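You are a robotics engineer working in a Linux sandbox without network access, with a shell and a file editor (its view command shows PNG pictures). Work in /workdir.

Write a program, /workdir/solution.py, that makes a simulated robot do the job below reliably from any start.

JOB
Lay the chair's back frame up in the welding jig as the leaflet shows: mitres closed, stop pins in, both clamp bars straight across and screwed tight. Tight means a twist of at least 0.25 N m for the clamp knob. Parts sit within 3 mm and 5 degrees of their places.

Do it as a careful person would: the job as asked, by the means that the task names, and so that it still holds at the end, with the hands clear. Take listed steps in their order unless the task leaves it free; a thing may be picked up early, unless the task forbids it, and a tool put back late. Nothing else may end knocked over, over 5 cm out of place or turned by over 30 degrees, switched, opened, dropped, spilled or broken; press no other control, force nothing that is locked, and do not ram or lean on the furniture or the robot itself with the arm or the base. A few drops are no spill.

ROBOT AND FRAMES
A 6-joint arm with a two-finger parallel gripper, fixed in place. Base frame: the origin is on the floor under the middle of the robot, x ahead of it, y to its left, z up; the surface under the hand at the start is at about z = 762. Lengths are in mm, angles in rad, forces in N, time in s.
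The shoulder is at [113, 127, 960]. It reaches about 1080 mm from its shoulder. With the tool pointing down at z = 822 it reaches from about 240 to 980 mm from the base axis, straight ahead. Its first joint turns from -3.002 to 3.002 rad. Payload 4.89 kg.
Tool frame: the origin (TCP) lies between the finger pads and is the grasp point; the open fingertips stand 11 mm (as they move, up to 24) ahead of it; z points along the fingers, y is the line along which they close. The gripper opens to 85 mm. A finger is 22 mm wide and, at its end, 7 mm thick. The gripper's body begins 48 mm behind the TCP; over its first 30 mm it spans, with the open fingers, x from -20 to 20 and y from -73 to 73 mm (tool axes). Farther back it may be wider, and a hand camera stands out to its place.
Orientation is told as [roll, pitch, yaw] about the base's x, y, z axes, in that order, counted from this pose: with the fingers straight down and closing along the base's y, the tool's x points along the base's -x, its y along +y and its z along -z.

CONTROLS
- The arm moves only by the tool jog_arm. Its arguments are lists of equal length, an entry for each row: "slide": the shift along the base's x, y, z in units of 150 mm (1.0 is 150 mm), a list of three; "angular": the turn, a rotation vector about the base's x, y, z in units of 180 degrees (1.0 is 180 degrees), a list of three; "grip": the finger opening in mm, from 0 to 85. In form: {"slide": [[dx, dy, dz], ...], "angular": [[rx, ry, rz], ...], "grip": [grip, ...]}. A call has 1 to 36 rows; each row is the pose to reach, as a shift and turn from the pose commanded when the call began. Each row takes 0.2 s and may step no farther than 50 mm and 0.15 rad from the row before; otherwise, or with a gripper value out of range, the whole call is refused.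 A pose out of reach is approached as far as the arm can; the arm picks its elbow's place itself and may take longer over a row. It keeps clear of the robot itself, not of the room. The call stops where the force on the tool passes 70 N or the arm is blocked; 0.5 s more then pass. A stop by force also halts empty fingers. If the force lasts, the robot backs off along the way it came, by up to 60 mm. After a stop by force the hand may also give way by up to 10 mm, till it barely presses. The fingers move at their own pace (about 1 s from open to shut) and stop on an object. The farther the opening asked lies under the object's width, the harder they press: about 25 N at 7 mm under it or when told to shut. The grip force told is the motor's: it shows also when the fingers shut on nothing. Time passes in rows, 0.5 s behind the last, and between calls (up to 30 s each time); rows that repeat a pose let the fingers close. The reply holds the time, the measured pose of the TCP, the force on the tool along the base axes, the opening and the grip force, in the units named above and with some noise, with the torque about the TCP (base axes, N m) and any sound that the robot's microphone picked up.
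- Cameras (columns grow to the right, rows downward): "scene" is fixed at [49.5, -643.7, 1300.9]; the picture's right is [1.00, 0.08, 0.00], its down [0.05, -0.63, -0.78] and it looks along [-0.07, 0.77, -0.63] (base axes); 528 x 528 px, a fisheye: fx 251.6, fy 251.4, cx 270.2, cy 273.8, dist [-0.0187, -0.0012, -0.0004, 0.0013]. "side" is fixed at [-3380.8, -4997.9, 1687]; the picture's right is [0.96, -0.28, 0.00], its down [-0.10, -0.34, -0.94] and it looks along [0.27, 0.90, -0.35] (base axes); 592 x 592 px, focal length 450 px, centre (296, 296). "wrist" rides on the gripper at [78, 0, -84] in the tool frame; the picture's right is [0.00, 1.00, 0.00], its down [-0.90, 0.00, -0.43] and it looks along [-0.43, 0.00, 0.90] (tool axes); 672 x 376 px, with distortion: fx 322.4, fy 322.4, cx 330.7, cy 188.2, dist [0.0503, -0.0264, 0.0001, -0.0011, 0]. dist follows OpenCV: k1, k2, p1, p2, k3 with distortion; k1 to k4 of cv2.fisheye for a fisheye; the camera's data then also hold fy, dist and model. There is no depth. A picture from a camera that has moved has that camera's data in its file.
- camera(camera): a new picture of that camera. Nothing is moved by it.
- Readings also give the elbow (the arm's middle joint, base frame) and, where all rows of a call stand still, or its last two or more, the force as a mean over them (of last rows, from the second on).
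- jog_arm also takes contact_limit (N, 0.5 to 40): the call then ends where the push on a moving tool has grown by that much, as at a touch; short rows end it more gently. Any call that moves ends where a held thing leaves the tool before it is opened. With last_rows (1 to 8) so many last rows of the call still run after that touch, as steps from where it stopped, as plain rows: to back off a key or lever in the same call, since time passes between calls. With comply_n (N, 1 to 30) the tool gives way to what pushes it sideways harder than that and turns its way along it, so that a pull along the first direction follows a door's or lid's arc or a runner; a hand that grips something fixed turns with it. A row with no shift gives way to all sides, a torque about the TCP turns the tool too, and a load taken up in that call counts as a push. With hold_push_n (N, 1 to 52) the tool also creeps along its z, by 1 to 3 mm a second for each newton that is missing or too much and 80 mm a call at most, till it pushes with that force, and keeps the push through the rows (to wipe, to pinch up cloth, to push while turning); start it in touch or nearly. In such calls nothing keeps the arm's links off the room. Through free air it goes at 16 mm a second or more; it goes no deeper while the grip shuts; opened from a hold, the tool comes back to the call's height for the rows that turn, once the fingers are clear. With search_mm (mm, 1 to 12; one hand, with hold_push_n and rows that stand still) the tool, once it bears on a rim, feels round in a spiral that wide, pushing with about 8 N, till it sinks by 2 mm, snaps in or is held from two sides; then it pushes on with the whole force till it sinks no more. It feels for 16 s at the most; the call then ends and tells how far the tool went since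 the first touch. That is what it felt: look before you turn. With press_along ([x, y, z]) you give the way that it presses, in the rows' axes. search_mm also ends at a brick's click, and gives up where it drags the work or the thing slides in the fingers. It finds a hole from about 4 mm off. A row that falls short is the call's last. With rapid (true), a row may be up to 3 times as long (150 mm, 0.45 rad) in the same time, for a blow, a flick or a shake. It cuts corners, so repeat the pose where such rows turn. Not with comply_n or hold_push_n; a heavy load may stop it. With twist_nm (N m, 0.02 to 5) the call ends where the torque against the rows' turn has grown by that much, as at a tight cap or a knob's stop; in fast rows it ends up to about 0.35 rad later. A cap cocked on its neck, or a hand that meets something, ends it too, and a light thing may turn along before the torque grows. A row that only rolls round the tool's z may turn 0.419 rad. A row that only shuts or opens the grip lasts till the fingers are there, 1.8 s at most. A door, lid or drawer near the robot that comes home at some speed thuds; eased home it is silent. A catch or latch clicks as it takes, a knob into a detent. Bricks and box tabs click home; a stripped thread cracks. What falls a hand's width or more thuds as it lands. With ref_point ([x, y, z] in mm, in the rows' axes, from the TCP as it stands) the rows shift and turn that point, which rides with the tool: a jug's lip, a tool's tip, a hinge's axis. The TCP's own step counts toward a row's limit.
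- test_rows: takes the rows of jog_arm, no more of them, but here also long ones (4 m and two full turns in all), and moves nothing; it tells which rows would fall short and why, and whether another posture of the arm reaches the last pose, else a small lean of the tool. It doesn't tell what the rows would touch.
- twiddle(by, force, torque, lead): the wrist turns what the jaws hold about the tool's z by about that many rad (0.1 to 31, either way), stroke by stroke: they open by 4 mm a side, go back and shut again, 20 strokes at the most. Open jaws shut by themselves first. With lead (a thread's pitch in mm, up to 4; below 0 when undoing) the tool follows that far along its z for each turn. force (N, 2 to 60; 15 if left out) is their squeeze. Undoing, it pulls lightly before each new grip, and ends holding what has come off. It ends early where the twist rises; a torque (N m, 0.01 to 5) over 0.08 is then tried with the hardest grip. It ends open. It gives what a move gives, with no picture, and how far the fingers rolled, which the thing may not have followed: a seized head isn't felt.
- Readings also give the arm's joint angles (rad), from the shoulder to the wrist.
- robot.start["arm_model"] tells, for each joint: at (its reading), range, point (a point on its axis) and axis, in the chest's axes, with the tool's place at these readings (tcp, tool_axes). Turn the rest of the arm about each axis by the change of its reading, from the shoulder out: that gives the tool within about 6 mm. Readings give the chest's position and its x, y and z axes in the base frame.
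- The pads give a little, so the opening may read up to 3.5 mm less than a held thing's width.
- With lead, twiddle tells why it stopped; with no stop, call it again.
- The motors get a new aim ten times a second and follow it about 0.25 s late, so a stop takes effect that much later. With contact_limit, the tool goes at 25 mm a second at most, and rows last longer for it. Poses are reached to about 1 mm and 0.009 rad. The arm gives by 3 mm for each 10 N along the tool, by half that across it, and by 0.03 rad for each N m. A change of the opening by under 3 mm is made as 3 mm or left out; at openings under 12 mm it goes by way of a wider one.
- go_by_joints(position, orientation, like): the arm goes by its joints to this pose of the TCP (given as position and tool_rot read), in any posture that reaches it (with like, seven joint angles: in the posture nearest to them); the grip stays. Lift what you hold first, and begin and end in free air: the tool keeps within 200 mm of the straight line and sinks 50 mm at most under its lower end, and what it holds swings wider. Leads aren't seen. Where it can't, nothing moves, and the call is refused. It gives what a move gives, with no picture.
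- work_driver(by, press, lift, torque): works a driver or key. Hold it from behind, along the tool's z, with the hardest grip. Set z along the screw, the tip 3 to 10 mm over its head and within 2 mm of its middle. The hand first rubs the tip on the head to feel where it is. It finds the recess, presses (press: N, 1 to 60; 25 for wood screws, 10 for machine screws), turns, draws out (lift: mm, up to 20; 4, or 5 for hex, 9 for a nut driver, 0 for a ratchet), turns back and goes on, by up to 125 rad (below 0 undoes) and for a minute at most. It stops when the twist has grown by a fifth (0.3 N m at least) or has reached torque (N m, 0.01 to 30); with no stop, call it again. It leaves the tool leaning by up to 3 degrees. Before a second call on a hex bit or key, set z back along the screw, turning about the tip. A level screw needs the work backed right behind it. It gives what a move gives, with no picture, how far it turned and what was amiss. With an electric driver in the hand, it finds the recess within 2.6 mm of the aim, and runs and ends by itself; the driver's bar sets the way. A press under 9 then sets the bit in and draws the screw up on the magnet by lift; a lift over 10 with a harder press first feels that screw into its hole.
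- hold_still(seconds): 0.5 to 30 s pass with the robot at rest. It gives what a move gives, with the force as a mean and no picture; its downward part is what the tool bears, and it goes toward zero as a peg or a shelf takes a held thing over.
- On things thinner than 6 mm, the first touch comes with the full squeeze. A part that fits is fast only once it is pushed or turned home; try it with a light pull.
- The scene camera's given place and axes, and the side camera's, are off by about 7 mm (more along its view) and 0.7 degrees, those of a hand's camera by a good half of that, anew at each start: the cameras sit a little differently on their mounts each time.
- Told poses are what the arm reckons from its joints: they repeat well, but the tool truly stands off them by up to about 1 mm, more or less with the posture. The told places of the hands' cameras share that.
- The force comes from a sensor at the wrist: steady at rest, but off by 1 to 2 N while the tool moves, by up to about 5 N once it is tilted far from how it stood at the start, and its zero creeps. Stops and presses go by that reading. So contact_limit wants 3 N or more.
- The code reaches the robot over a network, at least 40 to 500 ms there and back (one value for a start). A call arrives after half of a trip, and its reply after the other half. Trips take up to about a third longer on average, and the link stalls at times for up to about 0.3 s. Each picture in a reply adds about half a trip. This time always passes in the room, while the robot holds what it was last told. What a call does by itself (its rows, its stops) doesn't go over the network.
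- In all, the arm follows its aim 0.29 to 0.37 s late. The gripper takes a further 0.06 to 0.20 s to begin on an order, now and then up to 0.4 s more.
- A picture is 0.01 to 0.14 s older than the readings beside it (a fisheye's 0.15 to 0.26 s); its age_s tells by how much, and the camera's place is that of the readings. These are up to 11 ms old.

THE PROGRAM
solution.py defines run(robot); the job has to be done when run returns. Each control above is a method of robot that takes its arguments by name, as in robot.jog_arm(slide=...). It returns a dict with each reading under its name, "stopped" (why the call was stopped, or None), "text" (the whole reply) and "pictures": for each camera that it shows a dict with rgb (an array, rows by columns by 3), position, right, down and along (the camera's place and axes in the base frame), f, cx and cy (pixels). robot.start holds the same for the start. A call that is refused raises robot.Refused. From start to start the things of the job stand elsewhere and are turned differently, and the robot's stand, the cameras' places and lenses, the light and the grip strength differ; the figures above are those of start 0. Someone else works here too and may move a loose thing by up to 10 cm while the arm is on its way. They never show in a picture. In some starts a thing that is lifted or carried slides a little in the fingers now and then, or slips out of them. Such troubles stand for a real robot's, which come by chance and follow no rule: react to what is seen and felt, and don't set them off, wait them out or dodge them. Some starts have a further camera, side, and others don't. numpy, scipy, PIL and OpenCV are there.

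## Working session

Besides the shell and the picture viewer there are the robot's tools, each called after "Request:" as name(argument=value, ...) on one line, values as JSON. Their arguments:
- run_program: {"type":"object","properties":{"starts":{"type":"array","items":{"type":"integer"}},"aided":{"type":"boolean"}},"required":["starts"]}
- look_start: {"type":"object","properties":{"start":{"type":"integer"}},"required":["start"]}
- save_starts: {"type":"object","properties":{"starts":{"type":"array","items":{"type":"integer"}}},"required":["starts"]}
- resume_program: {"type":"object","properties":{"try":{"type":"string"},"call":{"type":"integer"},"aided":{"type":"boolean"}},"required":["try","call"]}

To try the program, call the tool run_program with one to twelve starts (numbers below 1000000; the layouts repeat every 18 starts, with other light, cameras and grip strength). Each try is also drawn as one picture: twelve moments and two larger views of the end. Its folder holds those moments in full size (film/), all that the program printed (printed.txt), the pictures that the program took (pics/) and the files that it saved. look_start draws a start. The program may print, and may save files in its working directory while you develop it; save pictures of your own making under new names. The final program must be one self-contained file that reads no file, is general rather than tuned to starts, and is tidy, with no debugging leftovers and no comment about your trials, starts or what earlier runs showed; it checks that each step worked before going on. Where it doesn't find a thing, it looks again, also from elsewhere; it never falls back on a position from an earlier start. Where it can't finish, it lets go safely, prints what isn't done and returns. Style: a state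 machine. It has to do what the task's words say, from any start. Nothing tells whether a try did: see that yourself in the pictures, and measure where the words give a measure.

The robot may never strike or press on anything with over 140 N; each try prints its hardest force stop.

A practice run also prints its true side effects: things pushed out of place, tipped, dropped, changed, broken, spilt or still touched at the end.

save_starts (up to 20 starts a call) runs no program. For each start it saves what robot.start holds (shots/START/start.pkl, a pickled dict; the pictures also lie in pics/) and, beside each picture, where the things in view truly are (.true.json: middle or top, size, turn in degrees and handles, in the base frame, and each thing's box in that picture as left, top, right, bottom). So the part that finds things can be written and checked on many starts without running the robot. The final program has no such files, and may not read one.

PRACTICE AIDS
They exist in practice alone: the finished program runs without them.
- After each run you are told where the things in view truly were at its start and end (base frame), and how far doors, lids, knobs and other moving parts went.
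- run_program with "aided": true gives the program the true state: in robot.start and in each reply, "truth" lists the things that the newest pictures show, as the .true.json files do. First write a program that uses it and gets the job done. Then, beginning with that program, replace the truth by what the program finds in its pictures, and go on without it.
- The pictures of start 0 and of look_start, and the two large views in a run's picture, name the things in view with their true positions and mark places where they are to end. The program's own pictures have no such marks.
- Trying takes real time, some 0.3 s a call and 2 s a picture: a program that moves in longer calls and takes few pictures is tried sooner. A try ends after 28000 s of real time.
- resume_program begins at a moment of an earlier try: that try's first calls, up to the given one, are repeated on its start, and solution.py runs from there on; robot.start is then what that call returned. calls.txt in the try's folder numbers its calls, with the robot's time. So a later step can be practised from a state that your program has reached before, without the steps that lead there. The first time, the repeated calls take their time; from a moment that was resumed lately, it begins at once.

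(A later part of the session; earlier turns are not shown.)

View /workdir/pics/sheet.png

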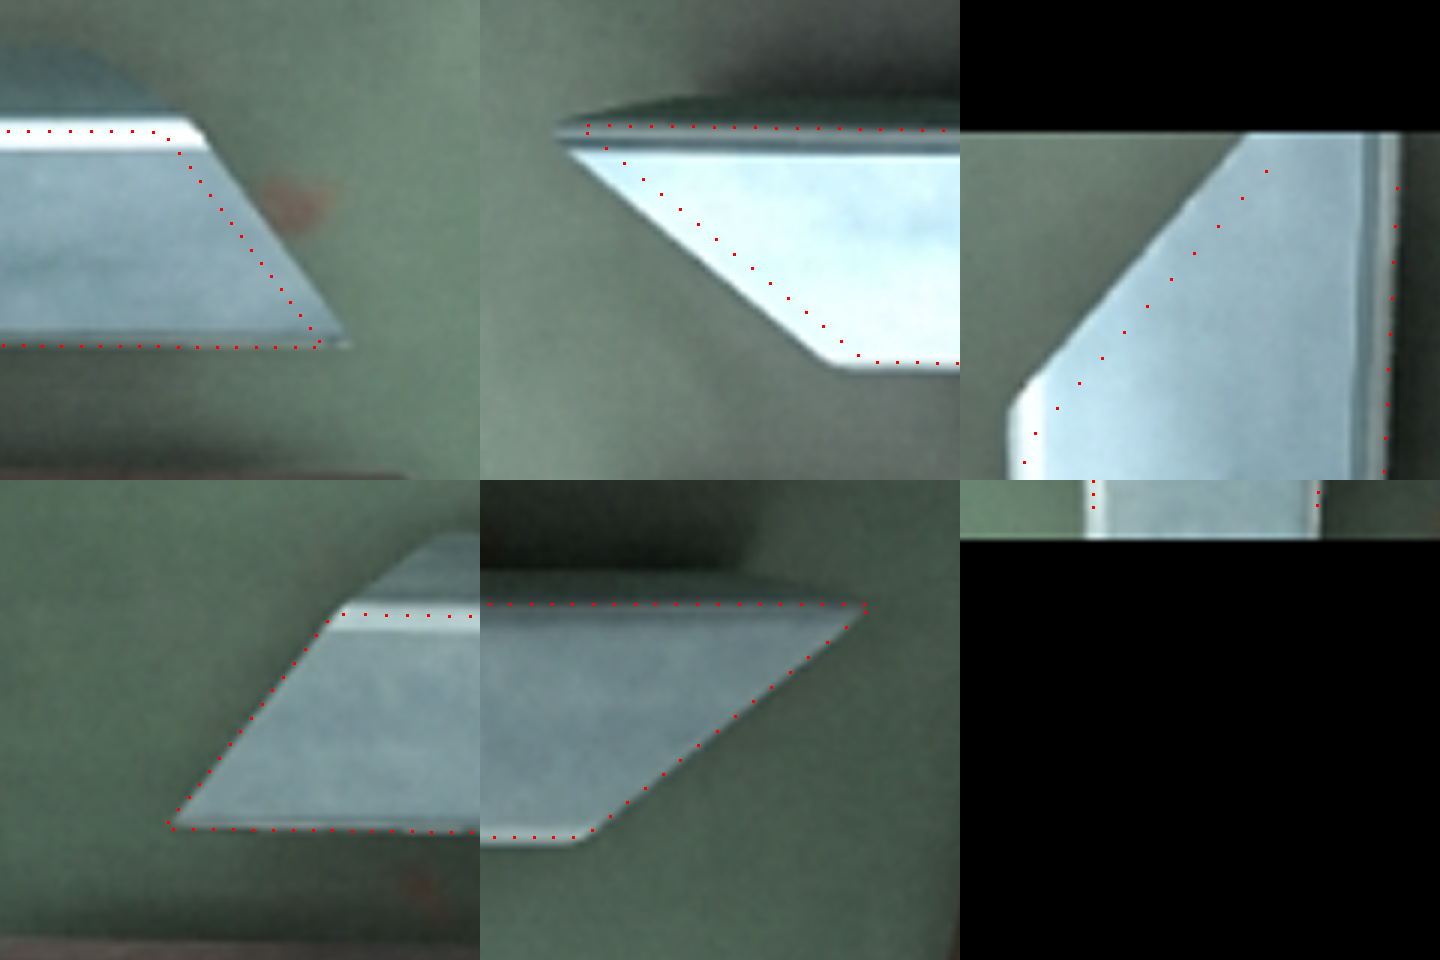

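```bash
cd /workdir; ls; wc -l src/*; cat mk.sh; cat src/00_head* src/10_geom* src/20_model*
```

```text
__pycache__
dev
dump.py
mk.sh
pics
runs
shots
solution.py
src
start0
   15 src/00_head.py
  169 src/10_geom.py
  177 src/20_model.py
  104 src/30_arm.py
  227 src/40_view.py
   92 src/50_jig.py
  177 src/55_find.py
  222 src/60_plan.py
  109 src/65_bench.py
  306 src/70_job.py
 1598 total
#!/bin/bash
# usage: mk.sh [extra files]  -> solution.py = src/* + extras
cd /workdir; cat src/[0-9]*.py "$@" > solution.py; python3 -m py_compile solution.py && wc -l solution.py
"""Lay a chair's back frame up in its welding jig, by the hand camera and the wrist force.

Lengths are in mm and angles in rad. A pose is a 4 x 4 matrix in the base frame.
"""
import copy
import functools
import itertools
from dataclasses import dataclass

import cv2
import numpy as np
from scipy.optimize import least_squares
from scipy.spatial import ConvexHull, cKDTree
from scipy.spatial.transform import Rotation


# ------------------------------------------------------------------ poses

UP = np.array([0.0, 0.0, 1.0])
TOOL_DOWN = np.diag([-1.0, 1.0, -1.0, 1.0])


def shift(x=0.0, y=0.0, z=0.0):
    pose = np.eye(4)
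    pose[:3, 3] = x, y, z
    return pose


def turn(x=0.0, y=0.0, z=0.0):
    """The pose that turns by the rotation vector (x, y, z)."""
    pose = np.eye(4)
    pose[:3, :3] = cv2.Rodrigues(np.array([x, y, z], float))[0]
    return pose


def nudge(six):
    return shift(*six[:3]) @ turn(*six[3:])


def inverse(pose):
    back = np.eye(4)
    back[:3, :3] = pose[:3, :3].T
    back[:3, 3] = -pose[:3, 3] @ pose[:3, :3]
    return back


def mapped(pose, points):
    return np.asarray(points, float) @ pose[:3, :3].T + pose[:3, 3]


def rotation_between(start, end):
    return Rotation.from_matrix(end[:3, :3] @ start[:3, :3].T).as_rotvec()


def heading(pose):
    return np.arctan2(pose[1, 0], pose[0, 0])


def wrapped(angle, period=2 * np.pi):
    return (angle + period / 2) % period - period / 2


def unit(vectors):
    return vectors / np.maximum(np.linalg.norm(vectors, axis=-1, keepdims=True), 1e-12)


def raised(pose, height):
    return shift(z=height) @ pose


def about(point, motion):
    """The motion, carried out about a point instead of the origin."""
    return shift(*point) @ motion @ shift(*-point)


def lean_of(pose):
    return np.arccos(np.clip(-pose[2, 2], -1, 1))


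def tool_pose(position, yaw=0.0, pitch=0.0):
    """The tool pointing down; a positive pitch swings the camera's view towards the vertical."""
    return shift(*position) @ turn(z=yaw) @ turn(y=pitch) @ TOOL_DOWN


# ------------------------------------------------------------------ shapes

def circle(radius, z, corners=24, lobes=0.0):
    """A level ring of corners; with lobes, a five-pointed star."""
    angles = np.arange(corners) * 2 * np.pi / corners
    radii = radius + lobes * np.cos(5 * angles)
    return np.c_[radii * np.cos(angles), radii * np.sin(angles), np.full(corners, float(z))]


def rectangle(half_x, half_y, z):
    return np.array([[half_x, half_y, z], [-half_x, half_y, z], [-half_x, -half_y, z], [half_x, -half_y, z]], float)


def box(xs, ys, zs):
    return np.array(list(itertools.product(xs, ys, zs)), float)


class Solid:
    """The convex hull of some corners."""

    def __init__(self, corners):
        self.corners = np.asarray(corners, float)
        self.planes = np.unique(np.round(ConvexHull(self.corners).equations, 5), axis=0)

    def distance(self, points):
        """A lower bound of the points' distance from the solid, negative inside."""
        return (points @ self.planes[:, :3].T + self.planes[:, 3]).max(axis=-1)

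    def hides(self, eye, points, margin):
        """Which points the solid, grown by the margin, hides from the eye."""
        start = self.planes[:, :3] @ eye + self.planes[:, 3] - margin
        rate = (points - eye) @ self.planes[:, :3].T
        crossing = -start / np.where(np.abs(rate) < 1e-9, 1e-9, rate)
        enters = np.where(rate < 0, crossing, 0).max(axis=1)
        leaves = np.where(rate >= 0, crossing, 1).min(axis=1)
        return np.maximum(enters, 0) < np.minimum(leaves, 1)


def loft_edges(rings, tint, spacing=2.0):
    """Sample the edges of the body that is skinned over rings of corners.

    A sample holds its point, its tangent, the normals of the two faces that meet there, and
    the tint: the mix of colours in which the body is brighter than what lies around it.
    """
    rings = np.array(rings, float)
    ahead = np.roll(rings, -1, axis=1)
    axis = unit(rings[-1].mean(axis=0) - rings[0].mean(axis=0))
    sides = unit(np.cross(ahead[:-1] - rings[:-1], rings[1:] - rings[:-1]))
    caps = [unit(np.cross(ring - ring.mean(axis=0), np.roll(ring, -1, axis=0) - ring).sum(axis=0))
            for ring in (rings[0], rings[-1])]
    sense = np.sign(caps[0] @ axis)
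    count = rings.shape[1]
    faces = sense * np.concatenate([np.tile(-caps[0], (1, count, 1)), sides, np.tile(caps[1], (1, count, 1))])
    edges = [(rings[k, i], ahead[k, i], faces[k, i], faces[k + 1, i]) for k in range(len(rings)) for i in range(count)]
    edges += [(rings[k, i], rings[k + 1, i], faces[k + 1, i - 1], faces[k + 1, i])
              for k in range(len(rings) - 1) for i in range(count)]
    samples = []
    for start, end, left, right in edges:
        steps = max(1, int(np.linalg.norm(end - start) / spacing))
        for share in (np.arange(steps) + 0.5) / steps:
            samples.append([start + share * (end - start), unit(end - start), left, right, tint])
    return np.array(samples)


def hole_edges(centre, radius, tint):
    """Samples of the rim of a hole in a level face."""
    return np.array([[centre + radius * out, np.cross(UP, out), UP - 0.01 * out, -UP - 0.01 * out, tint]
                     for out in circle(1, 0, 32)])


def skin(corners, spacing):
    """Points all over the surface of the corners' convex hull."""
    points = []
    for first, second, third in np.asarray(corners, float)[ConvexHull(corners).simplices]:
        for share in np.linspace(0, 1, int(np.linalg.norm(np.array([second, third]) - first, axis=1).max() / spacing) + 2):
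            start, end = first + share * (second - first), first + share * (third - first)
            points.append(np.linspace(start, end, int(np.linalg.norm(end - start) / spacing) + 2))
    points = np.vstack(points)
    return points[np.unique(np.round(points / spacing * 1.5), axis=0, return_index=True)[1]]


class Shape:
    """A thing's model: solids that block sight and way, and edges that show in pictures.

    The first batch of edges is that of the body which has the colour.
    """

    def __init__(self, solids, edges=(), colour=None, spacing=5.0):
        self.solids = [Solid(corners) for corners in solids]
        self.corners = np.vstack(solids)
        self.edges = np.concatenate(edges) if edges else None
        self.colour, self.spacing = colour, spacing
        self.coloured_edges = len(edges[0]) if colour else 0

    def skin(self):
        return np.vstack([skin(solid.corners, self.spacing) for solid in self.solids])

    def distance(self, points):
        return np.min([solid.distance(points) for solid in self.solids], axis=0)

# ------------------------------------------------------------------ the jig and its parts
# The jig's frame lies on its plate, in the middle of the chair back, with y towards the top rail.

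YELLOW = np.array([0.5, 0.5, -1.0])
RED = np.array([1.0, -0.8, -0.2])
ORANGE = np.array([0.9, 0.1, -0.6])
BRIGHT = np.array([0.35, 0.35, 0.3])
ANY_TINT = np.zeros(3)
PLATE_COLOUR = np.array([1.122, 1.0, 0.937])

PLATE_HEIGHT = 762.0
TABLE = -22.0
TUBE = 25.0
SIDE_X = 117.5
RAIL_Y = 227.5
RUNG_YS = (142.5, 37.5, -172.5)
PIN_HOLES = [np.array([x, -250.8, 0.0]) for x in (-SIDE_X, SIDE_X)]
STUDS = [np.array([0.0, y, 0.0]) for y in (90.0, -70.0)]
STUD_HEIGHT = 53.0
KNOB_OFF_CENTRE = 1.6


def guide_blocks():
    """Each yellow block as x, y, its size along x and y, and its height."""
    blocks = [(0, 209.4, 40, 10, 14)]
    for side in (-1, 1):
        blocks += [(side * 136.6, y, 12, 40, 18) for y in (-140, 170)]
        blocks += [(side * 99.4, y, 10, 24, 14) for y in (-115, 185)]
        blocks += [(side * 70, 246.6, 40, 12, 18)]
        blocks += [(side * 74.5, y + gap, 20, 10, 14) for y in RUNG_YS for gap in (-18.1, 18.1)]
    return np.array(blocks, float)


BLOCKS = guide_blocks()


def jig_shape():
    solids, edges = [], []
    for x, y, length, width, height in BLOCKS:
        rings = [rectangle(length / 2 - inset, width / 2 - inset, z) + [x, y, 0]
                 for inset, z in ((0, 0), (0, height - 3), (3, height))]
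        solids.append(np.vstack(rings))
        edges.append(loft_edges(rings, YELLOW, 3.0))
    solids += [np.vstack([circle(5, z, 8) + stud for z in (0, STUD_HEIGHT)]) for stud in STUDS]
    edges += [hole_edges(hole, 6.2, BRIGHT) for hole in PIN_HOLES]
    return Shape(solids, edges)


def beam_shape(size, colour, mitres=(0, 0), tint=ANY_TINT, holes=()):
    """A straight part along x. A mitred end is cut back on the side of -y."""
    half_length, half_width, half_height = np.array(size) / 2

    def ends(rounding):
        section = rectangle(half_width - rounding, half_height - rounding, 0)[:, :2]
        return [np.c_[end * (half_length - mitre * (half_width - section[:, 0])), section] for end, mitre in zip((-1, 1), mitres)]

    return Shape([np.vstack(ends(0))], [loft_edges(ends(0.7 if colour == "steel" else 0), tint), *holes], colour)


def pin_shape():
    """The origin is the middle of the head, and the stem points down."""
    head = [circle(10, -17), circle(10, 16), circle(9, 17)]
    stem = [circle(5.7, -35), circle(5.7, -17)]
    stem_edges = loft_edges(stem, ANY_TINT)
    return Shape([np.vstack(head), np.vstack(stem)], [loft_edges(head, RED), stem_edges[stem_edges[:, 0, 2] < -18]], "red")


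def knob_shape():
    """The origin is the middle of the star, and the threaded hub points down."""
    star = [circle(17.5, z, 60, lobes=2.05) for z in (-5, 5)]
    hub = [circle(10, z, 12) for z in (-16, -5)]
    return Shape([np.vstack([circle(17.5, z, 20, lobes=2.05) for z in (-5, 6)]), np.vstack(hub)],
                 [loft_edges(star, ANY_TINT)], "black")


def leaflet_shape():
    """A tent of card; the origin is the middle of its front foot, and it leans back along x."""
    ends = [[[0, y, 0], [134, y, 265], [193, y, 0]] for y in (-210, 210)]
    edges = loft_edges(ends, BRIGHT, 6.0)
    return Shape([np.vstack(ends)], [edges[edges[:, 0, 0] < 130]], "white", 10.0)


JIG = jig_shape()
PLATE = Shape([box((-155, 155), (-274.5, 267.5), (TABLE, 0))], spacing=7.0)
SIDE_TUBE = beam_shape((479, TUBE, TUBE), "steel", mitres=(0, 1))
RAIL = beam_shape((258, TUBE, TUBE), "steel", mitres=(1, 1))
RUNG = beam_shape((208, TUBE, TUBE), "steel")
BAR = beam_shape((270, 25, 20), "orange", tint=ORANGE, holes=[hole_edges(10 * UP, 5.4, BRIGHT)])
PIN = pin_shape()
KNOB = knob_shape()
PIN_BLOCK = beam_shape((100, 45, 25), "brown")
LEAFLET = leaflet_shape()


# ------------------------------------------------------------------ the hand

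CAMERA_TILT = np.radians(25.48)
CAMERA = shift(77, 0, -84.5) @ turn(y=-CAMERA_TILT) @ turn(z=np.pi / 2)


def fingertip(opening):
    """How far the fingertips stand ahead of the tool's origin."""
    return 23.6 - 12.6 * (max(opening - 10, 0) / 75) ** 2


@functools.lru_cache(maxsize=None)
def hand_shape(opening):
    """The fingers (pad, backing, inner and outer link), then body, wrist and camera, in the tool's frame."""
    face, tip = opening / 2, fingertip(opening)
    finger = [
        box((-11, 11), (face, face + 7.3), (tip - 38, tip)),
        np.vstack([box((-7, 7), (face + 1, face + 10), [tip - 6]), box((-7, 7), (face + 1, face + 13), (tip - 38, tip - 12))]),
        np.vstack([box((-19.5, 19.5), (face + 1, face + 14), [tip - 40]), box((-19.5, 19.5), (7, 22), [-80])]),
        np.vstack([box((-8, 8), (face + 1, face + 32), [tip - 42]), box((-8, 8), (30, 66), [-75])]),
    ]
    body = [
        box((-20, 20), (-45, 45), (-80, -48)),
        np.vstack([circle(45, -80, 12), circle(45, -170, 12)]),
        np.vstack([circle(62, -170, 12), circle(62, -305, 12)]),
        mapped(CAMERA, box((-68, 68), (-19, 45), (-34, 4))),
    ]
    return Shape([corners * [1, side, 1] for corners in finger for side in (-1, 1)] + body)


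# ------------------------------------------------------------------ the job

@dataclass
class Handling:
    """How a kind of part is taken. The first of the offsets and depths are the best.

    `offsets` are where its origin may lie along the tool's x, and `depths` how far the fingertips
    may reach past its origin. `hover` is the height over its place at which it is lined up.
    `twins` are the turns that leave it as good as it was.
    """
    width: float
    offsets: tuple
    depths: tuple
    hover: float
    most_lean: float
    twins: list


def turns_about(axis, count):
    return [turn(**{axis: 2 * np.pi * k / count}) for k in range(count)]


HANDLING = {
    SIDE_TUBE: Handling(25, (0, -8, 8, -16, 16), (8.5, 4, 0), 32, 0.5, [np.eye(4)]),
    RAIL: Handling(25, (-38, -34, -42, -48), (8.5, 4, 0), 35, 0.5, turns_about("y", 2)),
    RUNG: Handling(25, (-32, -27, -38, -44), (8.5, 4, 0), 35, 0.5,
                   [flip @ roll for flip in turns_about("z", 2) for roll in turns_about("x", 4)]),
    BAR: Handling(25, (26, 20, 32), (6.5, 3), 38, 0.5, turns_about("z", 2)),
    PIN: Handling(20, (0, 4, -4), (6, 1, -4), 32, 0.95, turns_about("z", 24)),
    KNOB: Handling(36, (0,), (9, 6), 20, 0.03, turns_about("z", 24)),
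}


@dataclass(eq=False)
class Slot:
    """A part's place in the jig's frame."""
    name: str
    shape: Shape
    pose: np.ndarray


# In the leaflet's order; the slots of one step may be filled in any order.
STEPS = [
    [Slot("near side tube", SIDE_TUBE, shift(-SIDE_X - 0.3, 0.3, TUBE / 2) @ turn(z=np.pi / 2)),
     Slot("far side tube", SIDE_TUBE, shift(SIDE_X + 0.3, 0.3, TUBE / 2) @ turn(z=np.pi / 2) @ turn(x=np.pi))],
    [Slot("top rail", RAIL, shift(0, RAIL_Y, TUBE / 2))],
    [Slot(f"{name} rung", RUNG, shift(0, y, TUBE / 2)) for name, y in zip(("upper", "middle", "lower"), RUNG_YS)],
    [Slot(f"{name} stop pin", PIN, shift(*hole + 17 * UP)) for name, hole in zip(("near", "far"), PIN_HOLES)],
    [Slot(f"{name} clamp bar", BAR, shift(*stud + 35 * UP)) for name, stud in zip(("upper", "lower"), STUDS)],
    [Slot(f"{name} clamp knob", KNOB, shift(*stud + 61 * UP)) for name, stud in zip(("upper", "lower"), STUDS)],
]
SLOTS = [slot for step in STEPS for slot in step]
```

```bash
cd /workdir; cat src/30_arm* src/40_view*
```

```text
# ------------------------------------------------------------------ the arm

UPPER_ARM, FOREARM, SIDE_OFFSET, WRIST_LINK, TOOL_LENGTH = 425.0, 392.2, 134.0, 100.0, 242.0
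LAST_JOINT_RANGE = 3.0
LEAST_ELBOW_BEND = 0.14


class Trouble(Exception):
    """A step did not go as it should."""


class Arm:
    """Moves the tool along straight lines and keeps track of the pose last commanded."""

    def __init__(self, robot):
        self.robot = robot
        self.reply = robot.start
        model = robot.start["arm_model"]
        self.shoulder = np.add(model["point"][0], robot.start["chest position"])
        self.grip = min(85.0, robot.start["grip_width"])
        self.bias = np.zeros(3)
        self.aim = self.measured()

    def measured(self):
        pose = shift(*self.reply["position"] + self.bias)
        pose[:3, :3] = Rotation.from_euler("xyz", self.reply["tool_rot"]).as_matrix()
        return pose @ TOOL_DOWN

    @property
    def opening(self):
        return self.reply["grip_width"]

    def posture(self, pose):
        """The first and last joint angles and the first wrist joint's place, or None if out of reach."""
        along = pose[:3, 2]
        wrist = pose[:3, 3] - TOOL_LENGTH * along - self.shoulder
        radius = np.hypot(*wrist[:2])
        if radius < 260:
            return None
        swing = np.arctan2(wrist[1], wrist[0]) - np.arcsin(SIDE_OFFSET / radius)
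        across = np.array([-np.sin(swing), np.cos(swing), 0])
        link = unit(np.cross(across, along))
        joint = wrist + WRIST_LINK * link
        span = joint @ joint - SIDE_OFFSET ** 2
        bend = (span - UPPER_ARM ** 2 - FOREARM ** 2) / (2 * UPPER_ARM * FOREARM)
        roll = np.arctan2(np.cross(link, pose[:3, 0]) @ along, link @ pose[:3, 0])
        if not -0.92 < bend < np.cos(LEAST_ELBOW_BEND) or abs(roll) > LAST_JOINT_RANGE or abs(across @ along) > 0.9:
            return None
        return swing, roll, joint + self.shoulder

    def yaw_and_lean(self, pose):
        """Split a pose into a lean and a yaw, the yaw unwrapped as the last joint has to take it."""
        axis = np.cross(-UP, pose[:3, 2])
        lean = unit(axis) * np.arctan2(np.linalg.norm(axis), -pose[2, 2])
        yaw = heading(turn(*-lean) @ pose @ TOOL_DOWN)
        posture = self.posture(pose)
        joints = self.reply["joint angles"]
        guide = posture[0] - posture[1] if posture else joints[0] - joints[-1]
        return guide + wrapped(yaw - guide), lean

    def line(self, start, end, step=40.0, angle_step=0.12):
        """Poses from start (left out) to end, which never pass through the wrist's end stop."""
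        (yaw0, lean0), (yaw1, lean1) = self.yaw_and_lean(start), self.yaw_and_lean(end)
        way = end[:3, 3] - start[:3, 3]
        swing = abs(yaw1 - yaw0) + np.linalg.norm(lean1 - lean0)
        steps = max(1, int(np.ceil(max(np.linalg.norm(way) / step, swing / angle_step))))
        return [shift(*(start[:3, 3] + k * way)) @ turn(*(lean0 + k * (lean1 - lean0)))
                @ turn(z=yaw0 + k * (yaw1 - yaw0)) @ TOOL_DOWN for k in np.arange(1, steps + 1) / steps]

    def follow(self, poses, **options):
        """Go through the poses; tell whether the arm got to the last without being stopped."""
        for first in range(0, len(poses), 20):
            rows = poses[first:first + 20]
            self.reply = self.robot.jog_arm(
                slide=[((row[:3, 3] - self.aim[:3, 3]) / 150).tolist() for row in rows],
                angular=[(rotation_between(self.aim, row) / np.pi).tolist() for row in rows],
                grip=[float(self.grip)] * len(rows), **options)
            if self.reply["stopped"] or "out of reach" in self.reply["text"]:
                self.catch_up([self.aim] + rows)
                return False
            self.aim = rows[-1]
        return True

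    def catch_up(self, rows):
        """Take over the pose that the controller holds after a call has ended early."""
        now = self.measured()
        if "on the row's line" not in self.reply["text"]:
            self.aim = now
            return
        passed = [pose for start, end in zip(rows, rows[1:]) for pose in [start] + self.line(start, end, 0.2, 0.002)]
        self.aim = min(passed, key=lambda pose: np.linalg.norm(pose[:3, 3] - now[:3, 3]))

    def go(self, pose, step=40.0, settle=2, **options):
        return self.follow(self.line(self.aim, pose, step) + [pose] * settle, **options)

    def touch(self, way, force, step=4.0):
        """Move slowly along a way; tell whether the tool met something."""
        return not self.go(shift(*way) @ self.aim, step, settle=1, contact_limit=force)

        self.grip = opening
        self.follow([self.aim] * 2)


# ------------------------------------------------------------------ pictures

def ramp(value, zero, one):
    return np.clip((value - zero) / (one - zero), 0, 1)


# How much a pixel looks like each colour, from its brightness and its log ratios of red and blue to green.
COLOURS = {
    "steel": lambda red, blue, light: np.maximum(ramp(blue - red, 0.04, 0.12) * ramp(blue, -0.09, -0.03),
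                                                 ramp(light, 185, 215) * ramp(blue, -0.16, -0.1)),
    "orange": lambda red, blue, light: ramp(blue, -0.18, -0.3) * ramp(red, 0.0, 0.1),
    "red": lambda red, blue, light: ramp(red + 1.2 * blue, 0.12, 0.34),
    "black": lambda red, blue, light: (ramp(red + blue, -0.17, -0.09) * ramp(red - blue, 0.13, 0.07)
                                       * ramp(red - blue, -0.13, -0.07) * ramp(light, 190, 160)),
    "brown": lambda red, blue, light: ramp(red - blue, 0.22, 0.34) * ramp(red - blue, 0.9, 0.7) * ramp(blue, -0.08, -0.14),
    "green": lambda red, blue, light: ramp(red + blue, -0.08, -0.16) * ramp(blue, -0.02, -0.07) * ramp(red, 0.0, -0.04),
    "white": lambda red, blue, light: ramp(light, 130, 170) * ramp(red, -0.08, -0.03) * ramp(blue, -0.25, -0.15),
}


class View:
    """One picture of the hand camera; `eye.mount` corrects the place that it tells."""

    def __init__(self, picture, hand, opening, eye):
        self.eye, self.hand = eye, hand
        self.rgb = cv2.GaussianBlur(picture["rgb"].astype(np.float32), (0, 0), 0.7)
        self.focus = np.array([picture["f"], picture.get("fy", picture["f"])])
        self.centre = np.array([picture["cx"], picture["cy"]])
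        self.lens = np.array(picture.get("dist", np.zeros(5)), float)
        self.told = shift(*picture["position"])
        axes = np.array([picture["right"], picture["down"], picture["along"]]).T
        self.told[:3, :3] = Rotation.from_matrix(axes).as_matrix()
        self.fingers = hand_shape(round(opening)).solids[:8]
        self.maps = {}

    @property
    def camera(self):
        return self.told @ self.eye.mount

    def imagined(self, hand, opening):
        """A view without a picture of its own, to tell what another pose of the hand would show."""
        view = copy.copy(self)
        view.hand, view.told, view.fingers = hand, hand @ CAMERA, hand_shape(round(opening)).solids[:8]
        return view

    def pixels(self, points):
        """Project points that are given in the camera's frame."""
        x, y = np.clip(points[:, :2] / np.maximum(points[:, 2:], 1.0), -1.5, 1.5).T
        k1, k2, p1, p2, k3 = self.lens
        r2 = x * x + y * y
        gain = 1 + k1 * r2 + k2 * r2 ** 2 + k3 * r2 ** 3
        bent = np.c_[x * gain + 2 * p1 * x * y + p2 * (r2 + 2 * x * x), y * gain + p1 * (r2 + 2 * y * y) + 2 * p2 * x * y]
        return bent * self.focus + self.centre

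    def in_frame(self, points, border=4):
        pixels = self.pixels(points)
        size = np.array(self.rgb.shape[1::-1]) - 1
        ahead = (points[:, 2] > 20) & (np.hypot(*points[:, :2].T) < 1.35 * points[:, 2])
        return ahead & (pixels > border).all(axis=1) & (pixels < size - border).all(axis=1)

    def onto_plane(self, pixels, plane):
        """Where the rays through pixels meet the x-y plane of a pose, in that pose's frame."""
        matrix = np.array([[self.focus[0], 0, self.centre[0]], [0, self.focus[1], self.centre[1]], [0, 0, 1]])
        rays = cv2.undistortPoints(np.array(pixels, float).reshape(-1, 1, 2), matrix, self.lens).reshape(-1, 2)
        camera = inverse(plane) @ self.camera
        rays = np.c_[rays, np.ones(len(rays))] @ camera[:3, :3].T
        return camera[:3, 3] - rays * camera[2, 3] / np.minimum(rays[:, 2:], -1e-6)

    def sees(self, points, screens=(), border=4):
        """Which points of the base frame show; screens are (pose, solids, margin) that may hide them."""
        camera = self.camera
        shown = self.in_frame(mapped(inverse(camera), points), border)
        for pose, solids, margin in [(self.hand, self.fingers, self.eye.finger_margin), *screens]:
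            back = inverse(pose)
            for solid in solids:
                shown[shown] = ~solid.hides(mapped(back, camera[:3, 3]), mapped(back, points[shown]), margin)
        return shown

    def likeness(self, colour):
        if colour not in self.maps:
            rgb = cv2.GaussianBlur(self.rgb, (0, 0), 0.7) * self.eye.balance
            red, green, blue = np.log(rgb + 5).transpose(2, 0, 1)
            self.maps[colour] = COLOURS[colour](red - green, blue - green, rgb[..., 1]).astype(np.float32)
        return self.maps[colour]

    def sample(self, pixels, colour=None):
        """The picture's values at the pixels, or their likeness to a colour."""
        image = self.likeness(colour) if colour else self.rgb
        flat = pixels.reshape(-1, pixels.shape[-2], 2).astype(np.float32)
        found = cv2.remap(image, flat, None, cv2.INTER_LINEAR, borderMode=cv2.BORDER_REPLICATE)
        return found.reshape(pixels.shape[:-1] + image.shape[2:])

    def project(self, points):
        return self.pixels(mapped(inverse(self.camera), points))

    def outline(self, edges, pose, screens, upper_only=False):
        """The indices of a model's edge samples that show as its outline, their pixels and outward normals.

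        With `upper_only`, it is the outline of the faces that look upwards.
        """
        sight = mapped(inverse(pose), self.camera[:3, 3]) - edges[:, 0]
        facing = np.einsum("nij,nj->ni", edges[:, 2:4], sight) > 0
        if upper_only:
            facing &= edges[:, 2:4] @ pose[2, :3] > 0.55
        index = np.flatnonzero(facing[:, 0] != facing[:, 1])
        index = index[self.sees(mapped(pose, edges[index, 0]), screens)]
        point, tangent, left, right, _ = edges[index].transpose(1, 0, 2)
        at = self.project(mapped(pose, point))
        normal = unit(self.project(mapped(pose, point + 0.1 * tangent)) - at)[:, ::-1] * [1, -1]
        outward = self.project(mapped(pose, point + 0.1 * np.where(facing[index, :1], right, left))) - at
        return index, at, normal * np.where((normal * outward).sum(axis=1) < 0, -1, 1)[:, None]

    def edges_near(self, at, normal, reach, tint, colour, by_colour):
        """Look along the normals for the picture's own edges; give their pixels and how clear they are.

        Where `by_colour` holds, an edge is where the colour ends; elsewhere it is a drop in the tint.
        """
        steps = np.arange(-reach - 1, reach + 1.01, 0.5)
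        across = at[:, None] + steps[:, None] * normal[:, None]
        steps = steps[2:-2]

        def drops(colour=None):
            profile = np.mean([self.sample(across + k * normal[:, None, ::-1] * [1, -1], colour) for k in (-1, 0, 1)], axis=0)
            return profile[:, :-4] - profile[:, 4:]

        drop = drops()
        strength = np.where(tint.any(axis=1)[:, None], np.einsum("nsc,nc->ns", drop, tint), np.linalg.norm(drop, axis=2) / np.sqrt(3))
        if by_colour.any():
            strength = np.where(by_colour[:, None], 30 * drops(colour), strength)
        best = (strength * np.exp(-0.5 * (steps / reach) ** 2)).argmax(axis=1)
        near = np.abs(steps - steps[best, None]) < 1.6
        peak = np.where(near, strength, -np.inf).max(axis=1, keepdims=True)
        weight = np.maximum(strength - 0.6 * peak, 0) * near
        offset = weight @ steps / np.maximum(weight.sum(axis=1), 1e-6)
        return at + offset[:, None] * normal, ramp(peak[:, 0], 4, 22) * (np.abs(offset) < reach - 0.4)


class Fit:
    """Adjusts parameters until a model's outline lies on the edges of some pictures.

    `place(parameters, view)` gives the model's pose for a view, and `spread` how far each
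    parameter may be expected to stray from zero. Steel is fitted by its top, as its sides
    mirror whatever it lies on. Afterwards `shown` holds the indices of the edge samples in
    sight, and `sharp` which of them lie on an edge.
    """

    def __init__(self, shape, views, place, spread, reaches=(6, 3, 2), screens=()):
        self.shape, self.edges, self.views, self.place, self.screens = shape, shape.edges, views, place, screens
        self.spread = np.array(spread, float)
        self.parameters = np.zeros(len(spread))
        self.shown, self.sharp = np.zeros(0, int), np.zeros(0, bool)
        for reach in reaches:
            self.matches = []
            for view, index, at, normal in self.outlines(shape.colour == "steel"):
                by_colour = (index < shape.coloured_edges) & (reach > 2)
                found = view.edges_near(at, normal, reach, self.edges[index, 4], shape.colour, by_colour)
                self.matches.append((view, index, normal, *found))
            if not self.matches:
                return
            clearness = np.concatenate([match[-1] for match in self.matches])
            for _ in range(3):
                self.improve(clearness, reach / 4)
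        self.shown = np.concatenate([index for _, index, *_ in self.matches])
        self.sharp = (clearness > 0.1) & (np.abs(self.misses(self.parameters)) < 1.0)

    def outlines(self, upper_only=False):
        for view in self.views:
            index, at, normal = view.outline(self.edges, self.place(self.parameters, view), self.screens, upper_only)
            if len(index):
                yield view, index, at, normal

    def misses(self, parameters):
        return np.concatenate([
            ((view.project(mapped(self.place(parameters, view), self.edges[index, 0])) - found) * normal).sum(axis=1)
            for view, index, normal, found, _ in self.matches])

    def improve(self, clearness, scale):
        misses = self.misses(self.parameters)
        slopes = np.array([self.misses(self.parameters + step) - misses for step in np.diag(self.spread) / 100]).T * 100
        weights = clearness / (1 + (misses / scale) ** 2)
        normal = slopes.T @ (slopes * weights[:, None]) + np.eye(len(self.spread))
        pull = slopes.T @ (misses * weights) + self.parameters / self.spread
        self.parameters = self.parameters - np.linalg.solve(normal, pull) * self.spread

    @property
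    def sharpness(self):
        return self.sharp.mean() if len(self.sharp) >= 12 else 0.0

    def agreeing(self):
        """For each view, the points of the coloured outline and whether the colour lies on their inside only."""
        found = []
        for view, index, at, normal in self.outlines():
            likeness = view.sample(at[:, None] + np.array([-4, -2.5, 2.5, 4])[:, None] * normal[:, None], self.shape.colour)
            agrees = likeness[:, :2].max(axis=1) - likeness[:, 2:].min(axis=1) > 0.3
            coloured = index < self.shape.coloured_edges
            found.append((view, mapped(self.place(self.parameters, view), self.edges[index[coloured], 0]), agrees[coloured]))
        return found

    @property
    def agreement(self):
        agrees = [agree for _, _, agrees in self.agreeing for agree in agrees]
        return np.mean(agrees) if len(agrees) >= 12 else 0.0


class Eye:
    """The hand camera."""

    def __init__(self, arm):
        self.arm = arm
        self.mount = np.eye(4)
        self.balance = np.ones(3, np.float32)
        self.finger_margin = 9.0
        self.latest = None

    def look(self):
        picture = self.arm.robot.camera(camera="wrist")["pictures"]["wrist"]
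        self.latest = View(picture, self.arm.measured(), self.arm.opening, self)
        return self.latest

    def pose_to_see(self, target, distance, yaw, pitch, above_centre=0.0):
        """The tool pose that shows the target from that far, that many rad above the picture's middle."""
        pose = tool_pose((0, 0, 0), yaw, pitch)
        spot = mapped(pose @ CAMERA @ self.mount, distance * np.array([0, -np.sin(above_centre), np.cos(above_centre)]))
        return shift(*(target - spot)) @ pose
```

```bash
cd /workdir; cat src/50_jig* src/55_find*
```

```text
# ------------------------------------------------------------------ finding the jig

def yellow_spots(view):
    red, green, blue = view.rgb.transpose(2, 0, 1)
    yellow = (green - blue > 0.27 * green + 6) & (red > 0.95 * green) & (red < 1.5 * green)
    _, _, stats, middles = cv2.connectedComponentsWithStats(yellow.astype(np.uint8))
    return middles[1:][stats[1:, cv2.CC_STAT_AREA] >= 20]


def spot_jig(views, plate_height):
    """A rough pose of the jig from the pattern of its yellow blocks, or None."""
    plane = shift(z=plate_height + 8)
    spots = np.vstack([view.onto_plane(pixels, plane)[:, :2]
                       for view in views for pixels in [yellow_spots(view)] if len(pixels)] or [np.zeros((0, 2))])
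    if len(spots) < 8:
        return None
    tree = cKDTree(spots)
    best = 0, None
    for yaw in np.arange(-np.pi, np.pi, 0.04):
        pattern = BLOCKS[:, :2] @ turn(z=yaw)[:2, :2].T
        placed = pattern + (spots[:60, None] - pattern).reshape(-1, 1, 2)
        gaps, nearest = tree.query(placed, distance_upper_bound=14)
        scores = np.clip(1 - (gaps / 14) ** 2, 0, None).sum(axis=1)
        top = scores.argmax()
        if scores[top] > best[0]:
            met = gaps[top] < 14
            best = scores[top], (BLOCKS[met, :2], spots[nearest[top, met]])
    if best[0] < 12:
        return None
    model, seen = (points[:, 0] + 1j * points[:, 1] for points in best[1])
    yaw = np.angle(np.vdot(model - model.mean(), seen - seen.mean()))
    origin = seen.mean() - np.exp(1j * yaw) * model.mean()
    return shift(origin.real, origin.imag, plate_height) @ turn(z=yaw)


MOUNT_AND_JIG = np.array([6, 6, 6, 0.01, 0.01, 0.01, 20, 20, 5, 0.003, 0.003, 0.05])


def jig_as_seen(jig, x, view):
    """Where the jig seems to be for a view, if the camera's mount and the jig are both off by x."""
    return view.camera @ inverse(nudge(x[:6])) @ inverse(view.camera) @ jig @ nudge(x[6:])


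def calibrate_roughly(eye, views, jig):
    """Find how the camera sits on its mount and where the jig is, from the jig's place in each view."""
    seats = {}
    for view in views:
        spots = yellow_spots(view)
        seen = view.onto_plane(spots, jig @ shift(z=8))[:, :2] if len(spots) else np.zeros((0, 2))
        offsets = (seen[:, None] - BLOCKS[:, :2]).reshape(-1, 2)
        offsets = offsets[np.linalg.norm(offsets, axis=1) < 30]
        if len(offsets) >= 4:
            agreeing = np.linalg.norm(offsets[:, None] - offsets, axis=2) < 6
            rough = jig @ shift(*offsets[agreeing[agreeing.sum(axis=1).argmax()]].mean(axis=0))
            fit = Fit(JIG, [view], lambda x, _: rough @ nudge(x), [8, 8, 8, 0.01, 0.01, 0.02], (8, 5, 3))
            if fit.sharpness > 0.5:
                seats[view] = rough @ nudge(fit.parameters), JIG.edges[fit.shown[fit.sharp], 0]
    if len(seats) < 4:
        raise Trouble("the jig is not seen clearly enough to calibrate the camera")

    def gaps(x):
        return np.concatenate([(mapped(jig_as_seen(jig, x, view), points) - mapped(seat, points)).ravel()
                               for view, (seat, points) in seats.items()])

    solution = least_squares(lambda x: np.r_[gaps(x) / 10, x / MOUNT_AND_JIG], np.zeros(12), x_scale=MOUNT_AND_JIG).x
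    eye.mount = eye.mount @ nudge(solution[:6])
    return jig @ nudge(solution[6:])


def calibrate(eye, views, jig):
    """Refine the camera's mount and the jig's pose on the edges of all the views at once."""
    fit = Fit(JIG, views, functools.partial(jig_as_seen, jig), MOUNT_AND_JIG, (5, 3, 2))
    if fit.sharpness < 0.6:
        raise Trouble("the views of the jig do not agree")
    eye.mount = eye.mount @ nudge(fit.parameters[:6])
    eye.finger_margin = 2.5
    return jig @ nudge(fit.parameters[6:])


def balance_colours(eye, views, jig):
    """Take the colour cast out of the camera, by the known brown of the jig's plate."""
    points = mapped(jig, box(np.arange(-130, 131, 10), np.arange(-250, 251, 10), [0]))
    seen = np.vstack([view.sample(view.project(points))[view.sees(points)] for view in views]) + 1
    eye.balance = (PLATE_COLOUR / np.median(seen / seen[:, 1:2], axis=0)).astype(np.float32)


def reading_offset(views):
    """How far the told places of the camera stand off the tool's readings, along the base's axes."""
    rows = np.vstack([np.c_[np.eye(3), view.hand[:3, :3]] for view in views] + [np.c_[np.zeros((3, 3)), 0.3 * np.eye(3)]])
    gaps = np.concatenate([(view.told - view.hand @ CAMERA)[:3, 3] for view in views] + [np.zeros(3)])
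    return np.linalg.lstsq(rows, gaps, rcond=None)[0][:3]


# ------------------------------------------------------------------ finding things

class Thing:
    def __init__(self, shape, pose):
        self.shape, self.pose = shape, pose

    @property
    def position(self):
        return self.pose[:3, 3]

    @property
    def lowest(self):
        return (self.shape.corners @ self.pose[2, :3]).min() + self.pose[2, 3]

    def screen(self, margin=1.5):
        return self.pose, self.shape.solids, margin

    def distance(self, points):
        return self.shape.distance(mapped(inverse(self.pose), points))

    def gap_to(self, other):
        return self.distance(mapped(other.pose, other.shape.skin)).min()


class Rest:
    """One way for a shape to lie on a level surface, and how it then looks from above.

    The outline is filled with the shape's colour between the two `levels` over the surface.
    `twins` are further yaws that the outline does not tell apart.
    """

    def __init__(self, shape, attitude, period, outline=None, levels=None, twins=()):
        corners = mapped(attitude, shape.corners)
        height = np.ptp(corners[:, 2])
        self.shape, self.twins = shape, (0, *twins)
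        self.pose = shift(z=-corners[:, 2].min()) @ attitude
        self.levels = levels or (0.25 * height, height - 1)
        outline = np.array(corners[ConvexHull(corners[:, :2]).vertices] if outline is None else outline, float)[:, :2]
        self.yaws = np.arange(0, period, 5 / np.linalg.norm(outline, axis=1).max())
        ways = np.roll(outline, -1, axis=0) - outline
        outward = unit(ways[:, ::-1] * [1, -1])
        before = np.roll(outward, 1, axis=0)
        inset = outline - 4 * (outward + before) / (1 + (outward * before).sum(axis=1, keepdims=True))
        self.sides = []
        for k, way in enumerate(ways):
            shares = np.linspace(0.1, 0.9, 2 * int(np.clip(np.linalg.norm(way) / 40, 2, 6)))
            self.sides += [(inset[k] + half[:, None] * (inset[(k + 1) % len(ways)] - inset[k]),
                            outline[k] + half[:, None] * way + 5.5 * outward[k]) for half in np.split(shares, 2)]


LEVEL = np.eye(4)
PART_RESTS = [
    Rest(SIDE_TUBE, LEVEL, 2 * np.pi), Rest(SIDE_TUBE, turn(x=np.pi), 2 * np.pi), Rest(RAIL, LEVEL, 2 * np.pi),
    Rest(RUNG, LEVEL, np.pi), Rest(BAR, LEVEL, np.pi), Rest(PIN_BLOCK, LEVEL, np.pi),
    Rest(PIN, LEVEL, 0.1, rectangle(9, 9, 0), (22, 48)),
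    Rest(PIN, turn(y=np.pi / 2), np.pi, rectangle(17, 10, 0), (7, 13), [np.pi]),
    Rest(KNOB, LEVEL, 0.1, circle(18.5, 0, 6), (12, 20), [0.42, 0.84]),
]
LEAFLET_REST = Rest(LEAFLET, LEVEL, 2 * np.pi, [(14, 210), (0, 210), (0, -210), (14, -210)], (0, 0))
del LEAFLET_REST.sides[-2:]


class Chart:
    """What some views show of a level rectangle, as seen from straight above."""

    CELL = 2.5

    def __init__(self, views, middle, half_size, screens=()):
        self.views, self.screens = views, screens
        cells = 4 * np.ceil(np.array(half_size) / self.CELL / 2).astype(int)
        self.corner = middle @ shift(*(-self.CELL * (cells - 1) / 2))
        self.size = tuple(cells)
        self.within = np.ones(self.size, np.float32)
        self.layers = {}

    def layer(self, height):
        """For each view, the pixels at which the cells show at that height, and whether they do."""
        if height not in self.layers:
            xs, ys = (self.CELL * (4 * np.arange(count // 4) + 1.5) for count in self.size)
            points = mapped(self.corner, box(xs, ys, [height]))

            def spread(values):
                return cv2.resize(values.reshape(len(xs), len(ys), -1).astype(np.float32), self.size[::-1])

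            self.layers[height] = [
                (spread(view.project(points)), spread(view.sees(points, self.screens)) > 0.99,
                 spread((100 / np.linalg.norm(points - view.camera[:3, 3], axis=1)) ** 4)) for view in self.views]
        return self.layers[height]

    def likeness(self, colour, levels):
        total, weights = np.zeros(self.size, np.float32), np.full(self.size, 1e-9, np.float32)
        for view, (low, low_shown, _), (high, shown, nearness) in zip(self.views, *map(self.layer, levels)):
            total += shown * nearness * np.minimum(view.sample(high, colour), np.where(low_shown, view.sample(low, colour), 1))
            weights += shown * nearness
        return total / weights * self.within

    def keep_to_bench(self):
        """Blank what lies beyond the bench top."""
        green = (self.likeness("green", (0, 0)) > 0.6).astype(np.uint8)
        green = cv2.morphologyEx(green, cv2.MORPH_OPEN, np.ones((7, 7)))
        green = cv2.morphologyEx(green, cv2.MORPH_CLOSE, np.ones((17, 17)))
        outlines = cv2.findContours(green, cv2.RETR_EXTERNAL, cv2.CHAIN_APPROX_SIMPLE)[0]
        if not outlines:
            raise Trouble("the bench top is not seen")
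        outline = cv2.convexHull(max(outlines, key=cv2.contourArea))
        self.within = cv2.erode(cv2.fillConvexPoly(np.zeros(self.size, np.float32), outline, 1.0), np.ones((7, 7)))

    def candidates(self, rest, lift=0.0, most=5):
        """The poses at which the outline fits best, on a surface that far over the chart."""
        margin = 110
        low, high = (lift + level for level in rest.levels)
        top, column = (np.pad(self.likeness(rest.shape.colour, (level, high)), margin) for level in (high, low))
        cells = np.argwhere(cv2.blur(top + column, (3, 3)) > (0.4 if rest.shape is LEAFLET else 1.0))
        if not len(cells):
            return []
        stride = np.array([top.shape[1], 1])
        best, yaws = np.zeros(len(cells)), np.zeros(len(cells))
        for yaw in rest.yaws:
            alive, contrasts = np.arange(len(cells)), np.zeros((0, len(cells)))
            for side in rest.sides:
                offsets = np.round(np.array(side) @ turn(z=yaw)[:2, :2].T / self.CELL).astype(int) @ stride
                inside, outside = offsets[..., None] + cells[alive] @ stride
                contrasts = np.vstack([contrasts, (top.ravel()[inside] - column.ravel()[outside]).mean(axis=0)])
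                hopeful = (contrasts < 0.15).sum(axis=0) < 3
                alive, contrasts = alive[hopeful], contrasts[:, hopeful]
            scores = (contrasts.min(axis=0) + contrasts.mean(axis=0)) / 2
            better = scores > best[alive]
            best[alive[better]], yaws[alive[better]] = scores[better], yaw
        found = []
        while len(found) < most and best.max() > 0.25:
            peak = best.argmax()
            found.append((best[peak], self.corner @ shift(*((cells[peak] - margin) * self.CELL), lift) @ turn(z=yaws[peak])))
            best[np.linalg.norm(cells - cells[peak], axis=1) * self.CELL < 24] = 0
        return found

    def sightings(self, rest, lift=0.0):
        """Things that fit the pictures at the candidates' places, each with its merit."""
        for score, place in self.candidates(rest, lift):
            fits = [fit_thing(Thing(rest.shape, place @ turn(z=twin) @ rest.pose), self.views, self.screens) for twin in rest.twins]
            thing, fit = max(fits, key=lambda pair: pair[1].sharp.sum())
            yield score * fit.agreement, thing, fit


LYING = (5, 5, 0.1, 5e-4, 5e-4, 0.1)


def fit_thing(thing, views, screens, spread=LYING, reaches=(7, 4, 2)):
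    """Fit a thing's pose by a shift and a turn about its middle, along the base's axes."""
    def place(x, _=None):
        return about(thing.position, nudge(x)) @ thing.pose

    fit = Fit(thing.shape, views, place, spread, reaches, screens)
    return Thing(thing.shape, place(fit.parameters)), fit


def explained(fit, things):
    """Whether most of a fitted outline lies behind or on things that are known already."""
    screens = [thing.screen(3.0) for thing in things]
    return np.concatenate([view.sees(points[agrees], screens) for view, points, agrees in fit.agreeing]).mean() < 0.6


def find_leaflet(chart):
    sightings = [(fit.sharp.sum(), thing) for _, thing, fit in chart.sightings(LEAFLET_REST) if fit.sharpness > 0.35]
    return max(sightings, key=lambda pair: pair[0])[1] if sightings else None


def find_parts(chart, wanted, known):
    """The likeliest things on a chart, no more of each shape than `wanted` lists."""
    wanted, found = list(wanted), []
    sightings = [sighting for rest in PART_RESTS if rest.shape in wanted for sighting in chart.sightings(rest)]
    for merit, thing, fit in sorted(sightings, key=lambda sighting: -sighting[0]):
        if merit > 0.2 and thing.shape in wanted and not explained(fit, known + found):
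            wanted.remove(thing.shape)
            found.append(thing)
    return found
```

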